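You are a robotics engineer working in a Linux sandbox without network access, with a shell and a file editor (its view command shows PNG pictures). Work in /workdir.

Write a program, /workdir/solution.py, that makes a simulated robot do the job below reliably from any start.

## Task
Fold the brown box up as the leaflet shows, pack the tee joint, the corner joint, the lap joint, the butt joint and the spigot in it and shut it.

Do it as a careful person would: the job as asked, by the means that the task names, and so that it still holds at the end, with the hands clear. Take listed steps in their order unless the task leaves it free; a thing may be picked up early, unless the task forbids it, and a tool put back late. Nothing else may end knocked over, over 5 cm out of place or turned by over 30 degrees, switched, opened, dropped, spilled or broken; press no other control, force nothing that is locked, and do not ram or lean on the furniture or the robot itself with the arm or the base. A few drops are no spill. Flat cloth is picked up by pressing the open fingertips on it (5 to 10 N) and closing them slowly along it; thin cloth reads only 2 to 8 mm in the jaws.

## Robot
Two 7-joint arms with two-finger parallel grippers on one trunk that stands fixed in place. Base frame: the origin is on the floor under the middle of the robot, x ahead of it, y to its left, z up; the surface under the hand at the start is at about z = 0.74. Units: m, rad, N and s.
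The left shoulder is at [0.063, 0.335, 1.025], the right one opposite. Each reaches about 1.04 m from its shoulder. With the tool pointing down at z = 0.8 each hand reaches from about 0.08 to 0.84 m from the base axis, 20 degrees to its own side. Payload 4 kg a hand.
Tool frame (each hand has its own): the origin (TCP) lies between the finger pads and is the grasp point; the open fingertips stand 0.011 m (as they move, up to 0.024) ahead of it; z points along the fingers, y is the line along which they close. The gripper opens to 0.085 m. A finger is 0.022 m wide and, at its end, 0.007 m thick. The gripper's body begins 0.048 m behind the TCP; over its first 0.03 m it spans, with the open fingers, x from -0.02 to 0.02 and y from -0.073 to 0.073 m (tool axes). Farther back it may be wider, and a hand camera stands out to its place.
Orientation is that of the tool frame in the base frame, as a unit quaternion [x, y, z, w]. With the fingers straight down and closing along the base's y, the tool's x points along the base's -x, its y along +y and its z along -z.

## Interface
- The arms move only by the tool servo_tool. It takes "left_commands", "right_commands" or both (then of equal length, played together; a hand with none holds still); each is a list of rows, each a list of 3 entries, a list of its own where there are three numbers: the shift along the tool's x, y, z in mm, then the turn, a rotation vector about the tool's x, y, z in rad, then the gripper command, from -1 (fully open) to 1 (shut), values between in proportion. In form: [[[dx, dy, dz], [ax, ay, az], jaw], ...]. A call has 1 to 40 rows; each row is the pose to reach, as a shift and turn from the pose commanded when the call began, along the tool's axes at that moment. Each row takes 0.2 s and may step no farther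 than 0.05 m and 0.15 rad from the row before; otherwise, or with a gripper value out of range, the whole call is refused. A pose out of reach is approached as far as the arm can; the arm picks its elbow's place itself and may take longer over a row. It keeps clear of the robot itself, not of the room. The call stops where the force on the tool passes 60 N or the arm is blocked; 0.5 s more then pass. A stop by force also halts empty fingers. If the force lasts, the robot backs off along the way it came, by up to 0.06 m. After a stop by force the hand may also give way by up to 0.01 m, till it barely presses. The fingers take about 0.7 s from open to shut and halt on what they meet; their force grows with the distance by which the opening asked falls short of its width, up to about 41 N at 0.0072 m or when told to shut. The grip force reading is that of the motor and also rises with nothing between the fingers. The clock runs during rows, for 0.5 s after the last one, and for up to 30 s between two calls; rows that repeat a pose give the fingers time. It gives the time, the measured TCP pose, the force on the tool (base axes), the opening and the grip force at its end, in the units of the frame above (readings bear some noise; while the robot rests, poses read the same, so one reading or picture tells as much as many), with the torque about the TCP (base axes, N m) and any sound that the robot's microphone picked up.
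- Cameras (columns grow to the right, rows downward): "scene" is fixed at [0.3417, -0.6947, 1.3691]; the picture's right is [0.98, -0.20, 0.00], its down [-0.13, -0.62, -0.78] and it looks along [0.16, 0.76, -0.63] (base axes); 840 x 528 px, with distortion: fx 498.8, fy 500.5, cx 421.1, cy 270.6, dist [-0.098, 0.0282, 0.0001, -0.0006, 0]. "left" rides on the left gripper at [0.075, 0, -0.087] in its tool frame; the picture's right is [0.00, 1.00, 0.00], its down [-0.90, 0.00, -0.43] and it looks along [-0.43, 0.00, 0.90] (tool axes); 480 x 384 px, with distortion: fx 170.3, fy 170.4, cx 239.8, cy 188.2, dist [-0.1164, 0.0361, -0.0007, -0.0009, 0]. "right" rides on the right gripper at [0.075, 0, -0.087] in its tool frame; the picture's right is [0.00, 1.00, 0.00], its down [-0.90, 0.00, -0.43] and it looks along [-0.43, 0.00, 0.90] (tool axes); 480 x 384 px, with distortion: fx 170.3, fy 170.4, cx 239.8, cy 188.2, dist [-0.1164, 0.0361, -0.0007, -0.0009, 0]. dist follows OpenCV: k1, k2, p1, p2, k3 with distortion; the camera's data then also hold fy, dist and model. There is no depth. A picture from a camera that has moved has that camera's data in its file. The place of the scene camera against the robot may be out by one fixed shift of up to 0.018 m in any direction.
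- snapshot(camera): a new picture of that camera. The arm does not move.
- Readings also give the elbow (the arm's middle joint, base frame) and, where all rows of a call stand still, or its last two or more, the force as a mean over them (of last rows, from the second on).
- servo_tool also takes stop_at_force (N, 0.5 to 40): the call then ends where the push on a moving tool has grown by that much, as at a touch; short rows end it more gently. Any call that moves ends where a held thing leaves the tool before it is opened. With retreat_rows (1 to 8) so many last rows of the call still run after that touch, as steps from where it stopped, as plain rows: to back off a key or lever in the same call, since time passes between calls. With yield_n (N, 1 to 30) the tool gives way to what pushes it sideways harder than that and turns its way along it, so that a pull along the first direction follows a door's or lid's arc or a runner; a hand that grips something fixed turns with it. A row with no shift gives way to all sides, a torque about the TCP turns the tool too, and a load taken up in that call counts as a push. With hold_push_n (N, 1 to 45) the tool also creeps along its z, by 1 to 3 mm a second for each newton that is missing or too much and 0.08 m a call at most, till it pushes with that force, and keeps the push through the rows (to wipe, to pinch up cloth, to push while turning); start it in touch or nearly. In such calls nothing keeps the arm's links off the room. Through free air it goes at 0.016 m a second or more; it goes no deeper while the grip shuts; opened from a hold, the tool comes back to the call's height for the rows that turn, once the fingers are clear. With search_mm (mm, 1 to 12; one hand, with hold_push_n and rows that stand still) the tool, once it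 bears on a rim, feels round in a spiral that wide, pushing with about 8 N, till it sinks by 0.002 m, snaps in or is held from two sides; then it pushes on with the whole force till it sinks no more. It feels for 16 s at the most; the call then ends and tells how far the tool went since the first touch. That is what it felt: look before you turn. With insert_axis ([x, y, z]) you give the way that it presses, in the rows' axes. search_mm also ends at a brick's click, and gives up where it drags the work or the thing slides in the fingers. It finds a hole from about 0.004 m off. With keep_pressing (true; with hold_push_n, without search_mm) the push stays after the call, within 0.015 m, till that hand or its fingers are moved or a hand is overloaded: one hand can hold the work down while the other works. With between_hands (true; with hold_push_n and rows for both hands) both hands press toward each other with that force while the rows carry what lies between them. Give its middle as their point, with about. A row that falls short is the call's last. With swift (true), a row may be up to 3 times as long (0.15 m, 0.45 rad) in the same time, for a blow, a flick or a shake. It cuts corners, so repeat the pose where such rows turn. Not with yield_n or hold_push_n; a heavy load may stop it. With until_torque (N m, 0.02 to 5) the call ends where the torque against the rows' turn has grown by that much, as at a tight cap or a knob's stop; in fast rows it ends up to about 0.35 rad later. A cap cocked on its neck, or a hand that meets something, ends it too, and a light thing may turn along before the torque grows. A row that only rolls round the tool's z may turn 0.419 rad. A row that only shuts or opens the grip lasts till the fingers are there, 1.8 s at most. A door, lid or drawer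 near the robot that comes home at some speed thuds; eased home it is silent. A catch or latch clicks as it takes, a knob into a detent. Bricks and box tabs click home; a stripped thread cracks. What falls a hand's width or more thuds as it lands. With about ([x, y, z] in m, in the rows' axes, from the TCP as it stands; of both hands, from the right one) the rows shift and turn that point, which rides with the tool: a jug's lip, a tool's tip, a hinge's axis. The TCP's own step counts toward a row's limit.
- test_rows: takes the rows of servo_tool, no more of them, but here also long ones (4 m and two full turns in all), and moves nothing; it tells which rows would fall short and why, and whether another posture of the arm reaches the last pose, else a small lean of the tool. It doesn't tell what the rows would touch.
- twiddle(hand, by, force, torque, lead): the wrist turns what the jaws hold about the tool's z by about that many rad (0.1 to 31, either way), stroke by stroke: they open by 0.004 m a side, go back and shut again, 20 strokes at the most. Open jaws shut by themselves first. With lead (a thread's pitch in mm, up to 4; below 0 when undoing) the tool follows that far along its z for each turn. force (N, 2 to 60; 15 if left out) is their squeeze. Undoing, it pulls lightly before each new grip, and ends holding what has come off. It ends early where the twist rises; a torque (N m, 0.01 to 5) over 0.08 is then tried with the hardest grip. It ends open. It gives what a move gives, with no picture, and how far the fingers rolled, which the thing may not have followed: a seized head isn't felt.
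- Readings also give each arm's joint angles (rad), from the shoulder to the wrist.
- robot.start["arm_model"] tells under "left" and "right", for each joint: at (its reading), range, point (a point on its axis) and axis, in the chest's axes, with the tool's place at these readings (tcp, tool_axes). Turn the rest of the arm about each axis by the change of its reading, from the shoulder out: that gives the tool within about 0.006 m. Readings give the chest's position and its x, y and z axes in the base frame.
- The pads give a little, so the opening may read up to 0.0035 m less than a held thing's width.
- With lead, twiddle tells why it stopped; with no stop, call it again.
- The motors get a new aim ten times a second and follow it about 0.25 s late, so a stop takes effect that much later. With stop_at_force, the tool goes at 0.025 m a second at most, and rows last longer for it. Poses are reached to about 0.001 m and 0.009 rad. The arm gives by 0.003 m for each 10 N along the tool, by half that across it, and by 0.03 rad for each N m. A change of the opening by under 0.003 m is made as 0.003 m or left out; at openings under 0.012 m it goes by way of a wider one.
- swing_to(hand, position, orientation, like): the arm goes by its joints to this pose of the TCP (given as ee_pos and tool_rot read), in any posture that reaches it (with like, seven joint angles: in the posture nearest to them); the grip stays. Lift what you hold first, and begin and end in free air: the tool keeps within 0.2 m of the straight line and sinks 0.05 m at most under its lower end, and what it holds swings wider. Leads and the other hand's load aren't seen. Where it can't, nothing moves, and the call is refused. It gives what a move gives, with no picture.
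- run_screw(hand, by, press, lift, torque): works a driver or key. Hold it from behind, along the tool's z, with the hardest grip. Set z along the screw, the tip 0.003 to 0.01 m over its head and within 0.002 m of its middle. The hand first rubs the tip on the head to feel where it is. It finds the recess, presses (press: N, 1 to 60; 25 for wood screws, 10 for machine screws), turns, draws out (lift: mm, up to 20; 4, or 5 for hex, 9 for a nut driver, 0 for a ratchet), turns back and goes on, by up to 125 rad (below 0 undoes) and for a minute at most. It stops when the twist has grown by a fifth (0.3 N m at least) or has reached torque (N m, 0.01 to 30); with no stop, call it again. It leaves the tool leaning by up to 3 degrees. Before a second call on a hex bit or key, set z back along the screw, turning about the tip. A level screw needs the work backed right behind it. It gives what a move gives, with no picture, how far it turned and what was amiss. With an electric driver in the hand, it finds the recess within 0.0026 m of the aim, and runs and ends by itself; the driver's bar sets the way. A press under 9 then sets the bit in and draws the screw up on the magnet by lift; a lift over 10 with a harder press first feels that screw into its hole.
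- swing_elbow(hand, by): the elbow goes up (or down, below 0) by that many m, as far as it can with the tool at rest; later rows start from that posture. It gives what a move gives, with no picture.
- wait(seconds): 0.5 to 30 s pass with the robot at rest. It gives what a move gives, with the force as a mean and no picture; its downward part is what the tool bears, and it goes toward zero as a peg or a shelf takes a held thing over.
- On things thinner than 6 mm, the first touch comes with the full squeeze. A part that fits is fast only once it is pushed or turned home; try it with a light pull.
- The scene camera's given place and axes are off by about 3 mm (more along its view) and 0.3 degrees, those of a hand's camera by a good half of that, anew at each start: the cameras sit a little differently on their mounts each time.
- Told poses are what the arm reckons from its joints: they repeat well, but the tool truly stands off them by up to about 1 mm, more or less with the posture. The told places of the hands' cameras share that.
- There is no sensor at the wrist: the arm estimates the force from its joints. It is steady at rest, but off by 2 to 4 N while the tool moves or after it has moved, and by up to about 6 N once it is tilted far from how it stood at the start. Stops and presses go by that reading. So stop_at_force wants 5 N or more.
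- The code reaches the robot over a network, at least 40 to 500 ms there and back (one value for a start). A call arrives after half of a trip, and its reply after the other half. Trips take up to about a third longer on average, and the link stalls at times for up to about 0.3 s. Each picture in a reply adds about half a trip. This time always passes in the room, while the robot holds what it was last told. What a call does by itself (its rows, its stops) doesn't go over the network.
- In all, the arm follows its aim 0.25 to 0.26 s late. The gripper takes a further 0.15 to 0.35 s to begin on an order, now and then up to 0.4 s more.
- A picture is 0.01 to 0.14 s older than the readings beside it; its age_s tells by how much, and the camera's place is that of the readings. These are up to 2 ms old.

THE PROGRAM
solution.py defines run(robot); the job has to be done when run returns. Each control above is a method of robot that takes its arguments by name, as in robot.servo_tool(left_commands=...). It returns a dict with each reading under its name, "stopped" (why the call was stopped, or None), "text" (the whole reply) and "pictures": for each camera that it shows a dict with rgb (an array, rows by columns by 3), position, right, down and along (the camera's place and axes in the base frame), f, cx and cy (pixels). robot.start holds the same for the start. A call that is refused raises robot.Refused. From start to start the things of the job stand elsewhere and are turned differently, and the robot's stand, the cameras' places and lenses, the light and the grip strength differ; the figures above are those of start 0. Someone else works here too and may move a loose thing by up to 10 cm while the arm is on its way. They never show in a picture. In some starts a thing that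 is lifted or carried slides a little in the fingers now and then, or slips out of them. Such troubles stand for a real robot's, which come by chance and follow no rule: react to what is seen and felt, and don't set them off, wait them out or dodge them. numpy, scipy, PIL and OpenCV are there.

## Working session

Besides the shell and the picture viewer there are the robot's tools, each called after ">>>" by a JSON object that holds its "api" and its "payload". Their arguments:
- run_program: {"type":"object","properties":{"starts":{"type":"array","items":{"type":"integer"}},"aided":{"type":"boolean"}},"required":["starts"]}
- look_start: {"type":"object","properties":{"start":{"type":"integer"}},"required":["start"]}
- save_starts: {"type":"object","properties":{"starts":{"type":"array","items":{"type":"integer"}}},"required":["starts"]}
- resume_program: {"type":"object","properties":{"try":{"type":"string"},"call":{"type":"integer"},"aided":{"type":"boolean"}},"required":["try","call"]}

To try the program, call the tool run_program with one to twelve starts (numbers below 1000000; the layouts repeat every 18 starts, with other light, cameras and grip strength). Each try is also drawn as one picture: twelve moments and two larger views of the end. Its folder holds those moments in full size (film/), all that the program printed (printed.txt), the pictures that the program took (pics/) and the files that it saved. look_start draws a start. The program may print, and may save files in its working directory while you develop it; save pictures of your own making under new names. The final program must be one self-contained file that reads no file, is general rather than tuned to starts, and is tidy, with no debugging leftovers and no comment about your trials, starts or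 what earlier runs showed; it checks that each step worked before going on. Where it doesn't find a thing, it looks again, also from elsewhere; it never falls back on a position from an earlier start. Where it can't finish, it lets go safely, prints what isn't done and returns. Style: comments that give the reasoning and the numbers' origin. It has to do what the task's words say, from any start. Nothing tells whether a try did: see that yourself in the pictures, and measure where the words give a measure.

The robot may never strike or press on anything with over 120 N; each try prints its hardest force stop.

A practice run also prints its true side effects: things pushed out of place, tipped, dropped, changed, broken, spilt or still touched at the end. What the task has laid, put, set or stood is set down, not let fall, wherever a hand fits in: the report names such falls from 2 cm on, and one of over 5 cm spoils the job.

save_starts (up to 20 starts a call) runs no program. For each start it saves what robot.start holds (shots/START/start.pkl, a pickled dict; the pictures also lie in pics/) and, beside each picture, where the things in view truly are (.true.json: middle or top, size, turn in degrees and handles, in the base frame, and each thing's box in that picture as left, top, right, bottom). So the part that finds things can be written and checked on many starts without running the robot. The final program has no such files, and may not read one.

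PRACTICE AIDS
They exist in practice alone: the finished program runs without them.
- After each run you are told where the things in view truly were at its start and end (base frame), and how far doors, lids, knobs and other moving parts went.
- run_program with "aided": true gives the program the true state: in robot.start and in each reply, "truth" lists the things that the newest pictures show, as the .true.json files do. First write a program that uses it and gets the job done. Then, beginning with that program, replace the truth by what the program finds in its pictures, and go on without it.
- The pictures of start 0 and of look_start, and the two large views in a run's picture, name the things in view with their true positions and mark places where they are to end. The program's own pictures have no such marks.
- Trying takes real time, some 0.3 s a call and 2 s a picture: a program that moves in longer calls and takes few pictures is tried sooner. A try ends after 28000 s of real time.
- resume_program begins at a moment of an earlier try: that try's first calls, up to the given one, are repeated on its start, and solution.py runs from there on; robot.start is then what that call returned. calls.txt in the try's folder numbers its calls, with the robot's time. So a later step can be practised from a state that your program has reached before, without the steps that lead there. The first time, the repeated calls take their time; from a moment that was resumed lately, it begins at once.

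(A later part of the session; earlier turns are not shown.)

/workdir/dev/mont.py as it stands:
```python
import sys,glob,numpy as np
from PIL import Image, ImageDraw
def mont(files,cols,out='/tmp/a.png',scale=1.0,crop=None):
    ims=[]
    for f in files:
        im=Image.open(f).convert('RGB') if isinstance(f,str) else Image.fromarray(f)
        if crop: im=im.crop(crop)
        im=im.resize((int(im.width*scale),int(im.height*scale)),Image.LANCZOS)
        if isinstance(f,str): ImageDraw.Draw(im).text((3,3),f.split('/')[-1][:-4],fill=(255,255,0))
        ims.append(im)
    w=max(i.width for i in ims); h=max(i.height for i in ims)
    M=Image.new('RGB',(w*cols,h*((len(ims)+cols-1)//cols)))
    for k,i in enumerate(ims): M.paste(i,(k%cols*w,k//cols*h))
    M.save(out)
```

```bash
cd /workdir && cat dev/packed.py && python3 dev/packed.py 096
```

```text
import sys,glob
exec(open('/workdir/dev/mont.py').read())
ims=[]
for d in sorted(glob.glob('/workdir/runs/%s_*'%sys.argv[1])):
    f=sorted(glob.glob(d+'/pics/*.png'),key=lambda p:int(p.split('/')[-1].split('_')[0]))
    for k,crop in ((-7,(70,0,410,230)),(-2,(70,20,410,250))):
        im=Image.open(f[k]).convert('RGB').crop(crop); ImageDraw.Draw(im).text((3,3),d.split('start')[-1],fill=(255,255,0)); ims.append(np.array(im))
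mont(ims,4)
```

View /tmp/a.png

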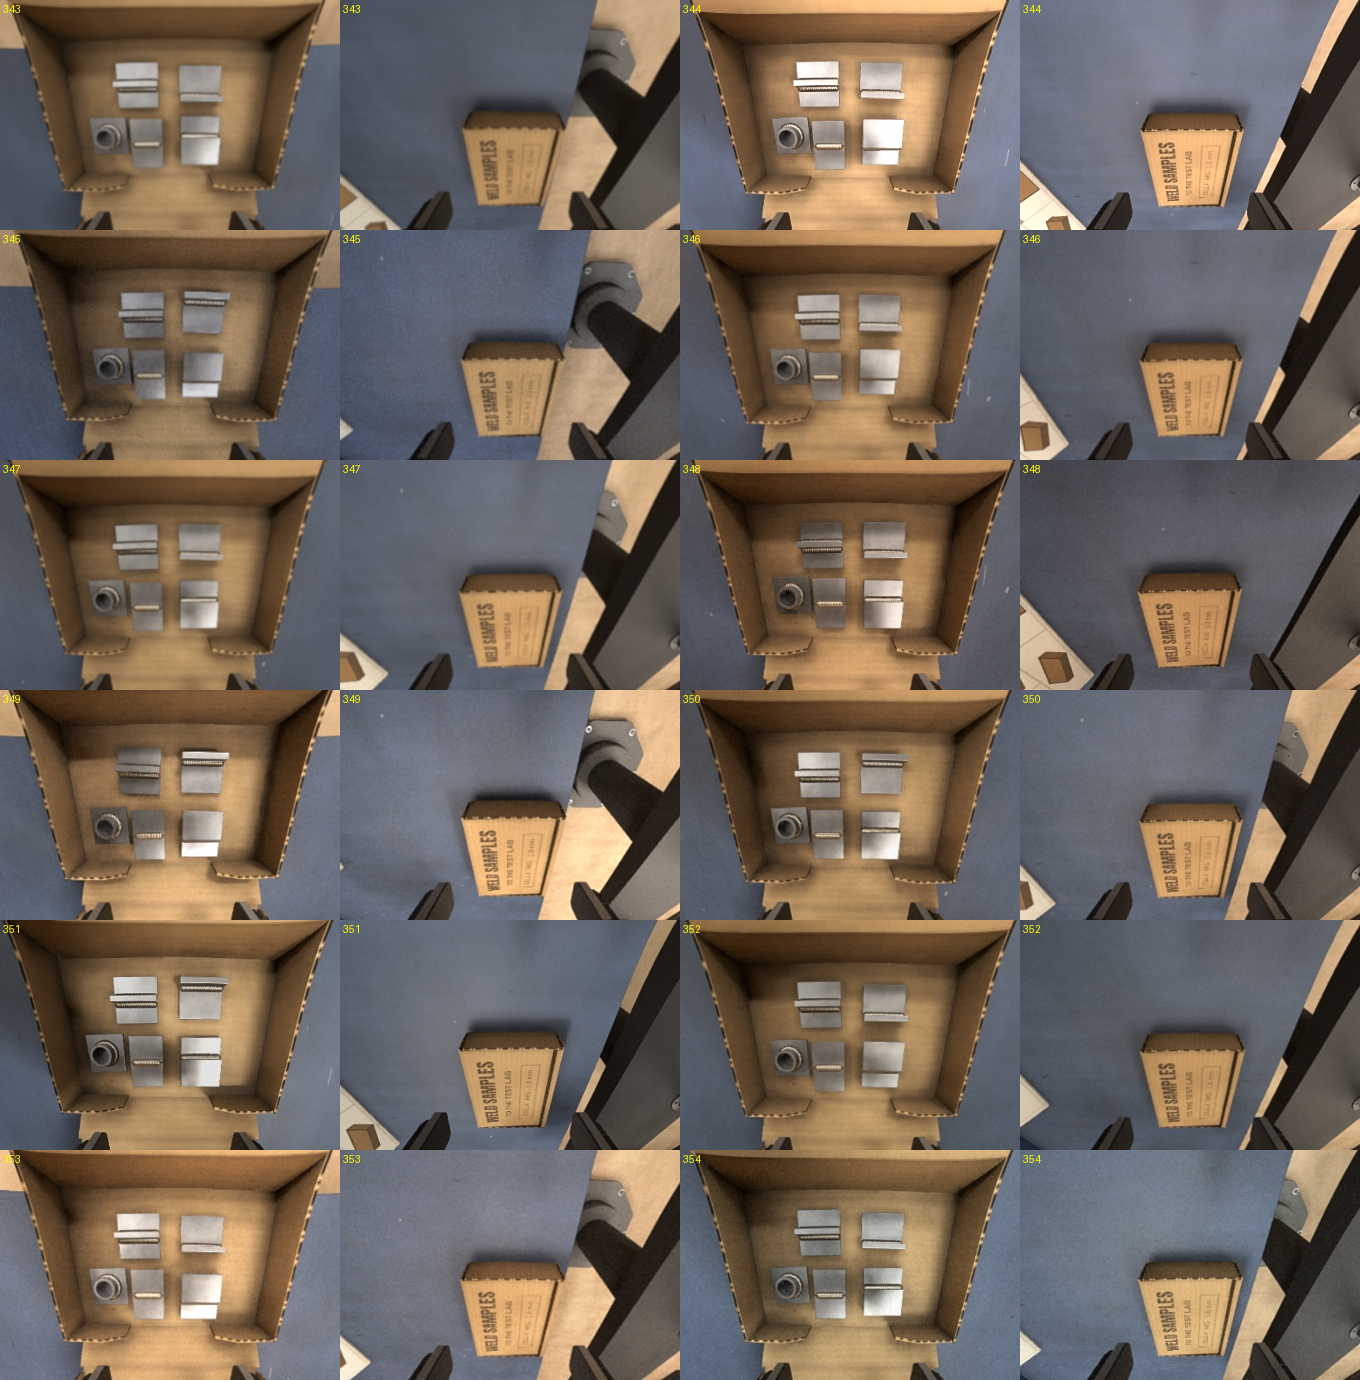

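>>> {"api": "run_program", "payload": {"starts": [355,356,357,358,359,360]}}

```text
start 355: the program ran to its end; ended at 910 s after 366 calls; force stops 0; side effects: none; picture: runs/097_start355/film.png
truly, at the start (base frame, m): brown box middle [0.368, 0.04, 0.741], turned -81.0 degrees; tee joint middle [0.368, 0.4, 0.75], turned 153.0 degrees; brown box inside top [0.37, 0.04, 0.743], turned -81.0 degrees; corner joint middle [0.481, 0.282, 0.75], turned 172.0 degrees; lap joint middle [0.326, 0.286, 0.748], turned -68.0 degrees; butt joint middle [0.228, -0.176, 0.747], turned 149.0 degrees; spigot middle [0.407, -0.243, 0.75], turned 151.0 degrees; brown box right back ear middle [0.482, -0.069, 0.741], turned to 0.0 degrees (shut 90.0, open 0.0); brown box right side middle [0.388, -0.084, 0.741], turned to 0.0 degrees (shut 90.0, open 0.0); brown box back wall middle [0.462, 0.055, 0.741], turned to -0.0 degrees (shut 90.0, open 0.0); brown box right lid wing middle [0.573, -0.044, 0.741], turned to 0.0 degrees (shut 90.0, open 0.0); brown box lid middle [0.552, 0.07, 0.741], turned to -0.0 degrees (shut 90.0, open 0.0); brown box right front ear middle [0.292, -0.1, 0.741], turned to -0.0 degrees (shut 90.0, open 0.0); brown box front wall middle [0.273, 0.024, 0.741], turned to -0.0 degrees (shut 90.0, open 0.0); brown box wall top middle [0.246, 0.02, 0.741], turned to -0.0 degrees (shut 90.0, open 0.0); brown box lid flap middle [0.637, 0.083, 0.741], turned to 0.0 degrees (shut 90.0, open 0.0)
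truly, at the end (base frame, m): brown box right lid wing middle [0.396, -0.156, 0.768], turned to 94.9 degrees (shut 90.0, open 0.0); brown box left side middle [0.391, 0.041, 0.766], turned to 91.4 degrees (shut 90.0, open 0.0); brown box right side middle [0.391, -0.161, 0.766], turned to 91.4 degrees (shut 90.0, open 0.0); brown box lid middle [0.398, -0.06, 0.787], turned to 94.9 degrees (shut 90.0, open 0.0); brown box wall top middle [0.322, -0.06, 0.79], turned to 87.6 degrees (shut 90.0, open 0.0); brown box inner wall middle [0.326, -0.06, 0.766], turned to 92.9 degrees (shut 90.0, open 0.0); brown box back wall middle [0.464, -0.06, 0.766], turned to 87.5 degrees (shut 90.0, open 0.0); brown box lid flap middle [0.33, -0.06, 0.764], turned to 83.2 degrees (shut 90.0, open 0.0); brown box front wall middle [0.319, -0.06, 0.766], turned to 89.5 degrees (shut 90.0, open 0.0); leaflet middle [0.816, 0.086, 0.873], turned -91.0 degrees
truly, parts that move: brown box right back ear turns from 90 (shut) to 0 (open) degrees: 0 at the start, -58.4 to 172 on the way, 89.5 at the end; brown box right side turns from 90 (shut) to 0 (open) degrees: 0 at the start, 0 to 154.5 on the way, 91.4 at the end; brown box back wall turns from 90 (shut) to 0 (open) degrees: -0 at the start, -0.1 to 90.5 on the way, 87.5 at the end; brown box right lid wing turns from 90 (shut) to 0 (open) degrees: 0 at the start, 0 to 159.6 on the way, 94.9 at the end; brown box lid turns from 90 (shut) to 0 (open) degrees: -0 at the start, -0.3 to 94.9 on the way, 94.9 at the end; brown box right front ear turns from 90 (shut) to 0 (open) degrees: -0 at the start, -58.5 to 172 on the way, 89.6 at the end; brown box front wall turns from 90 (shut) to 0 (open) degrees: -0 at the start, -0.3 to 90.7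 on the way, 89.5 at the end; brown box wall top turns from 90 (shut) to 0 (open) degrees: -0 at the start, -0 to 95.2 on the way, 87.6 at the end
While packing the butt joint: the sample has slipped out
While packing: the butt joint is not to be seen in the box

start 356: the program ran to its end; ended at 811 s after 356 calls; force stops 0; side effects: none; picture: runs/097_start356/film.png
truly, at the start (base frame, m): brown box middle [0.578, -0.008, 0.741], turned -173.0 degrees; tee joint middle [0.452, 0.393, 0.75], turned 24.0 degrees; brown box inside top [0.578, -0.01, 0.743], turned -173.0 degrees; corner joint middle [0.422, 0.314, 0.75], turned -174.0 degrees; lap joint middle [0.671, 0.33, 0.748], turned 171.0 degrees; butt joint middle [0.648, -0.369, 0.747], turned 52.0 degrees; spigot middle [0.438, -0.251, 0.75], turned -126.0 degrees; brown box right lid wing middle [0.487, -0.21, 0.741], turned to 0.0 degrees (shut 90.0, open 0.0); brown box right back ear middle [0.465, -0.118, 0.741], turned to 0.0 degrees (shut 90.0, open 0.0); brown box lid middle [0.601, -0.193, 0.741], turned to 0.0 degrees (shut 90.0, open 0.0); brown box back wall middle [0.59, -0.103, 0.741], turned to -0.0 degrees (shut 90.0, open 0.0); brown box lid flap middle [0.612, -0.278, 0.741], turned to 0.0 degrees (shut 90.0, open 0.0); brown box right side middle [0.453, -0.024, 0.741], turned to 0.0 degrees (shut 90.0, open 0.0); brown box inner wall middle [0.559, 0.141, 0.741], turned to -0.0 degrees (shut 90.0, open 0.0); brown box left lid wing middle [0.716, -0.181, 0.741], turned to 0.0 degrees (shut 90.0, open 0.0); brown box wall top middle [0.562, 0.114, 0.741], turned to -0.0 degrees (shut 90.0, open 0.0)
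truly, at the end (base frame, m): brown box left lid wing middle [0.424, 0.037, 0.768], turned to 93.1 degrees (shut 90.0, open 0.0); brown box right side middle [0.417, -0.159, 0.766], turned to 91.4 degrees (shut 90.0, open 0.0); brown box left side middle [0.42, 0.042, 0.766], turned to 91.4 degrees (shut 90.0, open 0.0); brown box lid middle [0.425, -0.059, 0.787], turned to 94.9 degrees (shut 90.0, open 0.0); brown box wall top middle [0.35, -0.057, 0.79], turned to 87.3 degrees (shut 90.0, open 0.0); brown box inner wall middle [0.353, -0.058, 0.766], turned to 93.2 degrees (shut 90.0, open 0.0); brown box back wall middle [0.491, -0.06, 0.766], turned to 87.5 degrees (shut 90.0, open 0.0); brown box front wall middle [0.346, -0.057, 0.766], turned to 89.5 degrees (shut 90.0, open 0.0)
truly, parts that move: brown box right lid wing turns from 90 (shut) to 0 (open) degrees: 0 at the start, 0 to 156 on the way, 92.5 at the end; brown box right back ear turns from 90 (shut) to 0 (open) degrees: 0 at the start, -62.3 to 172 on the way, 89.5 at the end; brown box lid turns from 90 (shut) to 0 (open) degrees: 0 at the start, -0.4 to 94.9 on the way, 94.9 at the end; brown box back wall turns from 90 (shut) to 0 (open) degrees: -0 at the start, -0.2 to 90.5 on the way, 87.5 at the end; brown box lid flap turns from 90 (shut) to 0 (open) degrees: 0 at the start, 0 to 111 on the way, 83.1 at the end; brown box right side turns from 90 (shut) to 0 (open) degrees: 0 at the start, -0.1 to 155.7 on the way, 91.4 at the end; brown box inner wall turns from 90 (shut) to 0 (open) degrees: -0 at the start, -2.5 to 134.5 on the way, 93.2 at the end; brown box left lid wing turns from 90 (shut) to 0 (open) degrees: 0 at the start, 0 to 157 on the way, 93.1 at the end
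While raising the front wall: the right hand reads 0 mm, not 1.5 to 8

start 357: the program ran to its end; ended at 1064 s after 389 calls; force stops 0; side effects: none; picture: runs/097_start357/film.png
truly, at the start (base frame, m): brown box middle [0.39, -0.037, 0.741], turned -89.0 degrees; tee joint middle [0.337, 0.212, 0.75], turned -162.0 degrees; brown box inside top [0.392, -0.037, 0.743], turned -89.0 degrees; corner joint middle [0.569, 0.167, 0.75], turned 47.0 degrees; lap joint middle [0.445, 0.245, 0.748], turned -118.0 degrees; butt joint middle [0.414, -0.319, 0.747], turned -31.0 degrees; spigot middle [0.334, -0.228, 0.75], turned 131.0 degrees; brown box right back ear middle [0.487, -0.161, 0.741], turned to 0.0 degrees (shut 90.0, open 0.0); brown box right lid wing middle [0.581, -0.149, 0.741], turned to 0.0 degrees (shut 90.0, open 0.0); brown box right side middle [0.392, -0.162, 0.741], turned to 0.0 degrees (shut 90.0, open 0.0); brown box back wall middle [0.486, -0.035, 0.741], turned to -0.0 degrees (shut 90.0, open 0.0); brown box lid middle [0.576, -0.034, 0.741], turned to -0.0 degrees (shut 90.0, open 0.0); brown box left side middle [0.388, 0.089, 0.741], turned to 0.0 degrees (shut 90.0, open 0.0); brown box left back ear middle [0.484, 0.09, 0.741], turned to 0.0 degrees (shut 90.0, open 0.0); brown box right front ear middle [0.295, -0.164, 0.741], turned to -0.0 degrees (shut 90.0, open 0.0); brown box lid flap middle [0.662, -0.033, 0.741], turned to 0.0 degrees (shut 90.0, open 0.0)
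truly, at the end (base frame, m): brown box right lid wing middle [0.393, -0.157, 0.769], turned to 95.0 degrees (shut 90.0, open 0.0); brown box left lid wing middle [0.394, 0.034, 0.769], turned to 94.5 degrees (shut 90.0, open 0.0); brown box right side middle [0.389, -0.162, 0.766], turned to 91.4 degrees (shut 90.0, open 0.0); brown box left side middle [0.389, 0.039, 0.766], turned to 91.4 degrees (shut 90.0, open 0.0); brown box lid middle [0.396, -0.062, 0.787], turned to 94.5 degrees (shut 90.0, open 0.0); brown box wall top middle [0.32, -0.062, 0.79], turned to 87.9 degrees (shut 90.0, open 0.0); brown box lid flap middle [0.328, -0.062, 0.765], turned to 83.6 degrees (shut 90.0, open 0.0); brown box inner wall middle [0.324, -0.062, 0.766], turned to 92.7 degrees (shut 90.0, open 0.0); brown box back wall middle [0.461, -0.062, 0.766], turned to 87.5 degrees (shut 90.0, open 0.0); brown box front wall middle [0.317, -0.062, 0.766], turned to 89.5 degrees (shut 90.0, open 0.0)
truly, parts that move: brown box right back ear turns from 90 (shut) to 0 (open) degrees: 0 at the start, -63.4 to 172 on the way, 89.5 at the end; brown box right lid wing turns from 90 (shut) to 0 (open) degrees: 0 at the start, 0 to 159.6 on the way, 95 at the end; brown box right side turns from 90 (shut) to 0 (open) degrees: 0 at the start, -0.1 to 156.1 on the way, 91.4 at the end; brown box back wall turns from 90 (shut) to 0 (open) degrees: -0 at the start, -0.2 to 90.5 on the way, 87.5 at the end; brown box lid turns from 90 (shut) to 0 (open) degrees: -0 at the start, -0.4 to 94.5 on the way, 94.5 at the end; brown box left side turns from 90 (shut) to 0 (open) degrees: 0 at the start, -0.1 to 155.8 on the way, 91.4 at the end; brown box left back ear turns from 90 (shut) to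 0 (open) degrees: 0 at the start, -62.6 to 172 on the way, 89.5 at the end; brown box right front ear turns from 90 (shut) to 0 (open) degrees: -0 at the start, -63.4 to 171.7 on the way, 89.6 at the end
While making room: the left hand reads 0 mm, not 12 to 47
While packing the lap joint: the sample has slipped out
While packing: the lap joint is not to be seen in the box

start 358: the program ran to its end; ended at 879 s after 337 calls; force stops 0; side effects: none; picture: runs/097_start358/film.png
truly, at the start (base frame, m): brown box middle [0.579, -0.003, 0.741], turned 173.0 degrees; tee joint middle [0.548, 0.305, 0.75], turned -78.0 degrees; brown box inside top [0.579, -0.004, 0.743], turned 173.0 degrees; corner joint middle [0.282, 0.068, 0.75], turned -150.0 degrees; lap joint middle [0.403, 0.178, 0.748], turned 69.0 degrees; butt joint middle [0.583, -0.38, 0.747], turned -137.0 degrees; spigot middle [0.346, -0.392, 0.75], turned 131.0 degrees; brown box lid flap middle [0.545, -0.273, 0.741], turned to 0.0 degrees (shut 90.0, open 0.0); brown box right lid wing middle [0.441, -0.176, 0.741], turned to 0.0 degrees (shut 90.0, open 0.0); brown box lid middle [0.556, -0.187, 0.741], turned to 0.0 degrees (shut 90.0, open 0.0); brown box right front ear middle [0.466, 0.11, 0.741], turned to -0.0 degrees (shut 90.0, open 0.0); brown box inner wall middle [0.597, 0.146, 0.741], turned to -0.0 degrees (shut 90.0, open 0.0); brown box right back ear middle [0.443, -0.082, 0.741], turned to 0.0 degrees (shut 90.0, open 0.0); brown box wall top middle [0.594, 0.12, 0.741], turned to -0.0 degrees (shut 90.0, open 0.0); brown box back wall middle [0.567, -0.098, 0.741], turned to -0.0 degrees (shut 90.0, open 0.0); brown box front wall middle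 [0.59, 0.092, 0.741], turned to -0.0 degrees (shut 90.0, open 0.0)
truly, at the end (base frame, m): brown box right lid wing middle [0.399, -0.156, 0.768], turned to 95.5 degrees (shut 90.0, open 0.0); brown box right side middle [0.394, -0.162, 0.766], turned to 91.4 degrees (shut 90.0, open 0.0); brown box left side middle [0.393, 0.04, 0.766], turned to 91.3 degrees (shut 90.0, open 0.0); brown box lid middle [0.4, -0.061, 0.786], turned to 95.2 degrees (shut 90.0, open 0.0); brown box wall top middle [0.325, -0.061, 0.79], turned to 86.6 degrees (shut 90.0, open 0.0); brown box inner wall middle [0.328, -0.061, 0.766], turned to 93.9 degrees (shut 90.0, open 0.0); brown box lid flap middle [0.332, -0.061, 0.763], turned to 82.8 degrees (shut 90.0, open 0.0); brown box back wall middle [0.466, -0.061, 0.766], turned to 87.6 degrees (shut 90.0, open 0.0); brown box front wall middle [0.321, -0.061, 0.766], turned to 89.5 degrees (shut 90.0, open 0.0); leaflet middle [0.829, -0.205, 0.873], turned -92.0 degrees
truly, parts that move: brown box lid flap turns from 90 (shut) to 0 (open) degrees: 0 at the start, 0 to 108.1 on the way, 82.8 at the end; brown box right lid wing turns from 90 (shut) to 0 (open) degrees: 0 at the start, 0 to 160.5 on the way, 95.5 at the end; brown box lid turns from 90 (shut) to 0 (open) degrees: 0 at the start, -0.5 to 95.2 on the way, 95.2 at the end; brown box right front ear turns from 90 (shut) to 0 (open) degrees: -0 at the start, -62 to 170.7 on the way, 89.6 at the end; brown box inner wall turns from 90 (shut) to 0 (open) degrees: -0 at the start, -0 to 135.1 on the way, 93.9 at the end; brown box right back ear turns from 90 (shut) to 0 (open) degrees: 0 at the start, -62 to 172 on the way, 89.5 at the end; brown box wall top turns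 from 90 (shut) to 0 (open) degrees: -0 at the start, -0 to 95.2 on the way, 86.6 at the end; brown box back wall turns from 90 (shut) to 0 (open) degrees: -0 at the start, -0.4 to 90.5 on the way, 87.6 at the end

start 359: the program ran to its end; ended at 768 s after 310 calls; force stops 0; side effects: none; picture: runs/097_start359/film.png
truly, at the start (base frame, m): brown box middle [0.518, -0.052, 0.741], turned -76.0 degrees; tee joint middle [0.481, 0.307, 0.75], turned -178.0 degrees; brown box inside top [0.52, -0.051, 0.743], turned -76.0 degrees; corner joint middle [0.4, 0.209, 0.75], turned 152.0 degrees; lap joint middle [0.677, 0.231, 0.748], turned -16.0 degrees; butt joint middle [0.483, -0.319, 0.747], turned 116.0 degrees; spigot middle [0.672, -0.237, 0.75], turned -49.0 degrees; brown box right front ear middle [0.453, -0.197, 0.741], turned to -0.0 degrees (shut 90.0, open 0.0); brown box right side middle [0.548, -0.174, 0.741], turned to 0.0 degrees (shut 90.0, open 0.0); brown box left back ear middle [0.581, 0.093, 0.741], turned to 0.0 degrees (shut 90.0, open 0.0); brown box left side middle [0.489, 0.07, 0.741], turned to 0.0 degrees (shut 90.0, open 0.0); brown box right back ear middle [0.641, -0.151, 0.741], turned to 0.0 degrees (shut 90.0, open 0.0); brown box front wall middle [0.425, -0.074, 0.741], turned to -0.0 degrees (shut 90.0, open 0.0); brown box wall top middle [0.399, -0.081, 0.741], turned to -0.0 degrees (shut 90.0, open 0.0); brown box inner wall middle [0.373, -0.087, 0.741], turned to -0.0 degrees (shut 90.0, open 0.0); brown box left lid wing middle [0.675, 0.105, 0.741], turned to 0.0 degrees (shut 90.0, open 0.0)
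truly, at the end (base frame, m): brown box left lid wing middle [0.427, 0.034, 0.768], turned to 95.5 degrees (shut 90.0, open 0.0); brown box right lid wing middle [0.423, -0.156, 0.768], turned to 94.9 degrees (shut 90.0, open 0.0); brown box left side middle [0.422, 0.04, 0.766], turned to 91.4 degrees (shut 90.0, open 0.0); brown box right side middle [0.418, -0.162, 0.766], turned to 91.4 degrees (shut 90.0, open 0.0); brown box lid middle [0.427, -0.061, 0.786], turned to 95.1 degrees (shut 90.0, open 0.0); brown box wall top middle [0.351, -0.06, 0.79], turned to 88.0 degrees (shut 90.0, open 0.0); brown box inner wall middle [0.355, -0.06, 0.766], turned to 92.5 degrees (shut 90.0, open 0.0); brown box back wall middle [0.493, -0.062, 0.766], turned to 87.6 degrees (shut 90.0, open 0.0); brown box lid flap middle [0.359, -0.06, 0.764], turned to 82.9 degrees (shut 90.0, open 0.0); brown box front wall middle [0.348, -0.06, 0.766], turned to 89.5 degrees (shut 90.0, open 0.0)
truly, parts that move: brown box right front ear turns from 90 (shut) to 0 (open) degrees: -0 at the start, -65.6 to 172 on the way, 89.6 at the end; brown box right side turns from 90 (shut) to 0 (open) degrees: 0 at the start, -0.1 to 156.8 on the way, 91.4 at the end; brown box left back ear turns from 90 (shut) to 0 (open) degrees: 0 at the start, -67.8 to 172 on the way, 89.5 at the end; brown box left side turns from 90 (shut) to 0 (open) degrees: 0 at the start, -0.1 to 157.5 on the way, 91.4 at the end; brown box right back ear turns from 90 (shut) to 0 (open) degrees: 0 at the start, -65.6 to 172 on the way, 89.5 at the end; brown box front wall turns from 90 (shut) to 0 (open) degrees: -0 at the start, -0.5 to 90.7 on the way, 89.5 at the end; brown box wall top turns from 90 (shut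) to 0 (open) degrees: -0 at the start, -0.5 to 95.1 on the way, 88 at the end; brown box inner wall turns from 90 (shut) to 0 (open) degrees: -0 at the start, -0.5 to 136.1 on the way, 92.5 at the end

start 360: the program ran to its end; ended at 735 s after 317 calls; force stops 0; side effects: none; picture: runs/097_start360/film.png
truly, at the start (base frame, m): brown box middle [0.466, 0.001, 0.741], turned -76.0 degrees; tee joint middle [0.466, 0.426, 0.75], turned 27.0 degrees; brown box inside top [0.468, 0.001, 0.743], turned -76.0 degrees; corner joint middle [0.557, 0.215, 0.75], turned -56.0 degrees; lap joint middle [0.472, 0.324, 0.748], turned 4.0 degrees; butt joint middle [0.445, -0.354, 0.747], turned -83.0 degrees; spigot middle [0.453, -0.209, 0.75], turned -157.0 degrees; brown box right side middle [0.497, -0.121, 0.741], turned to 0.0 degrees (shut 90.0, open 0.0); brown box right front ear middle [0.402, -0.145, 0.741], turned to -0.0 degrees (shut 90.0, open 0.0); brown box right back ear middle [0.589, -0.097, 0.741], turned to 0.0 degrees (shut 90.0, open 0.0); brown box left back ear middle [0.527, 0.146, 0.741], turned to 0.0 degrees (shut 90.0, open 0.0); brown box left side middle [0.435, 0.123, 0.741], turned to 0.0 degrees (shut 90.0, open 0.0); brown box right lid wing middle [0.678, -0.064, 0.741], turned to 0.0 degrees (shut 90.0, open 0.0); brown box front wall middle [0.373, -0.023, 0.741], turned to -0.0 degrees (shut 90.0, open 0.0); brown box back wall middle [0.559, 0.024, 0.741], turned to -0.0 degrees (shut 90.0, open 0.0); brown box left lid wing middle [0.621, 0.159, 0.741], turned to 0.0 degrees (shut 90.0, open 0.0)
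truly, at the end (base frame, m): brown box right lid wing middle [0.399, -0.157, 0.768], turned to 93.5 degrees (shut 90.0, open 0.0); brown box left lid wing middle [0.399, 0.034, 0.768], turned to 93.9 degrees (shut 90.0, open 0.0); brown box right side middle [0.394, -0.162, 0.766], turned to 91.4 degrees (shut 90.0, open 0.0); brown box left side middle [0.394, 0.039, 0.766], turned to 91.4 degrees (shut 90.0, open 0.0); brown box lid middle [0.401, -0.062, 0.787], turned to 95.0 degrees (shut 90.0, open 0.0); brown box wall top middle [0.325, -0.062, 0.79], turned to 87.4 degrees (shut 90.0, open 0.0); brown box back wall middle [0.466, -0.062, 0.766], turned to 87.5 degrees (shut 90.0, open 0.0); brown box inner wall middle [0.328, -0.062, 0.766], turned to 93.1 degrees (shut 90.0, open 0.0); brown box lid flap middle [0.333, -0.062, 0.764], turned to 83.1 degrees (shut 90.0, open 0.0); brown box front wall middle [0.322, -0.062, 0.766], turned to 89.5 degrees (shut 90.0, open 0.0)
truly, parts that move: brown box right side turns from 90 (shut) to 0 (open) degrees: 0 at the start, 0 to 156.6 on the way, 91.4 at the end; brown box right front ear turns from 90 (shut) to 0 (open) degrees: -0 at the start, -65.1 to 172 on the way, 89.6 at the end; brown box right back ear turns from 90 (shut) to 0 (open) degrees: 0 at the start, -65 to 172 on the way, 89.5 at the end; brown box left back ear turns from 90 (shut) to 0 (open) degrees: 0 at the start, -62.7 to 172 on the way, 89.5 at the end; brown box left side turns from 90 (shut) to 0 (open) degrees: 0 at the start, -0.1 to 155.8 on the way, 91.4 at the end; brown box right lid wing turns from 90 (shut) to 0 (open) degrees: 0 at the start, 0 to 157.5 on the way, 93.5 at the end; brown box front wall turns from 90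 (shut) to 0 (open) degrees: -0 at the start, -0.3 to 90.8 on the way, 89.5 at the end; brown box back wall turns from 90 (shut) to 0 (open) degrees: -0 at the start, -0.2 to 90.5 on the way, 87.5 at the end
```

```bash
cd /workdir && python3 dev/packed.py 097 && cmp solution.py runs/097_start360/solution.py && cmp solution.py runs/096_start343/solution.py && echo "delivered file = tested file"; grep -c "slipped out" runs/09[67]_*/printed.txt | grep -v ":0"; grep -h "reads 0" runs/09[67]_*/printed.txt
```

```text
delivered file = tested file
runs/096_start344/printed.txt:1
runs/096_start347/printed.txt:1
runs/096_start350/printed.txt:1
runs/096_start351/printed.txt:1
runs/096_start353/printed.txt:1
runs/097_start355/printed.txt:1
runs/097_start357/printed.txt:1
While raising the front wall: the right hand reads 0 mm, not 1.5 to 8
While making room: the left hand reads 0 mm, not 12 to 47
```

View /tmp/a.png

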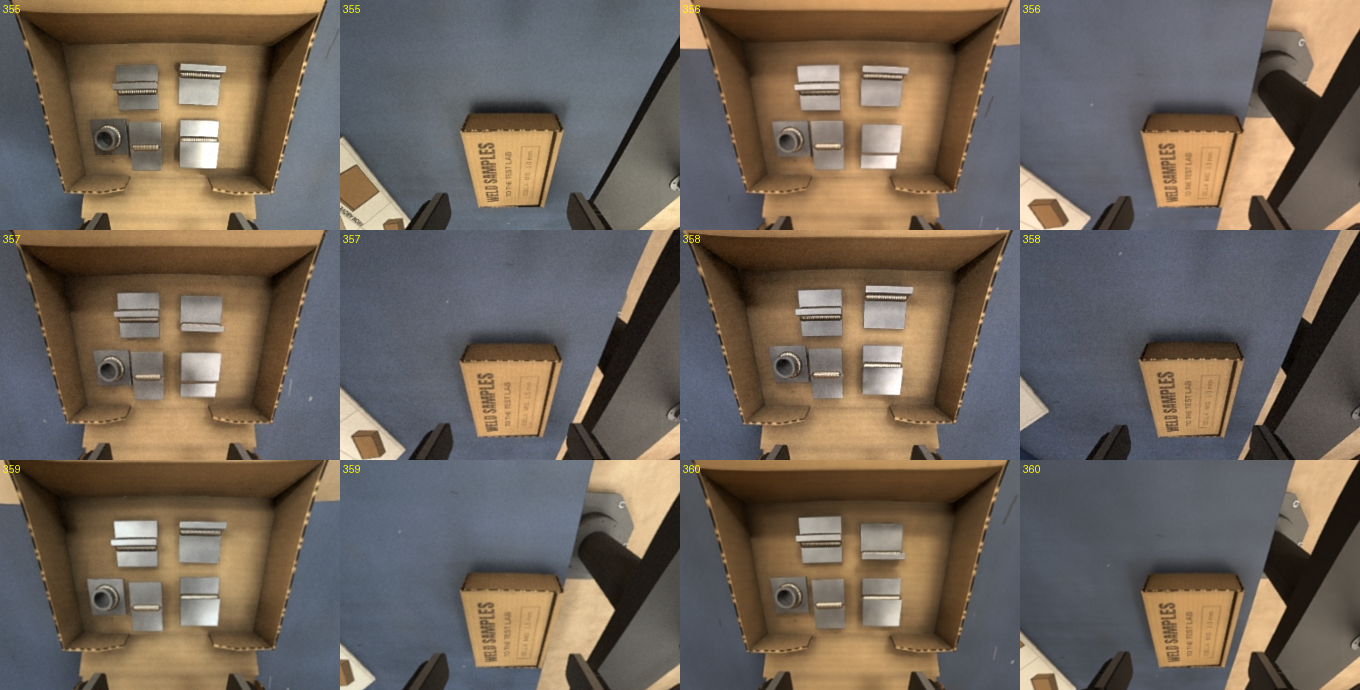

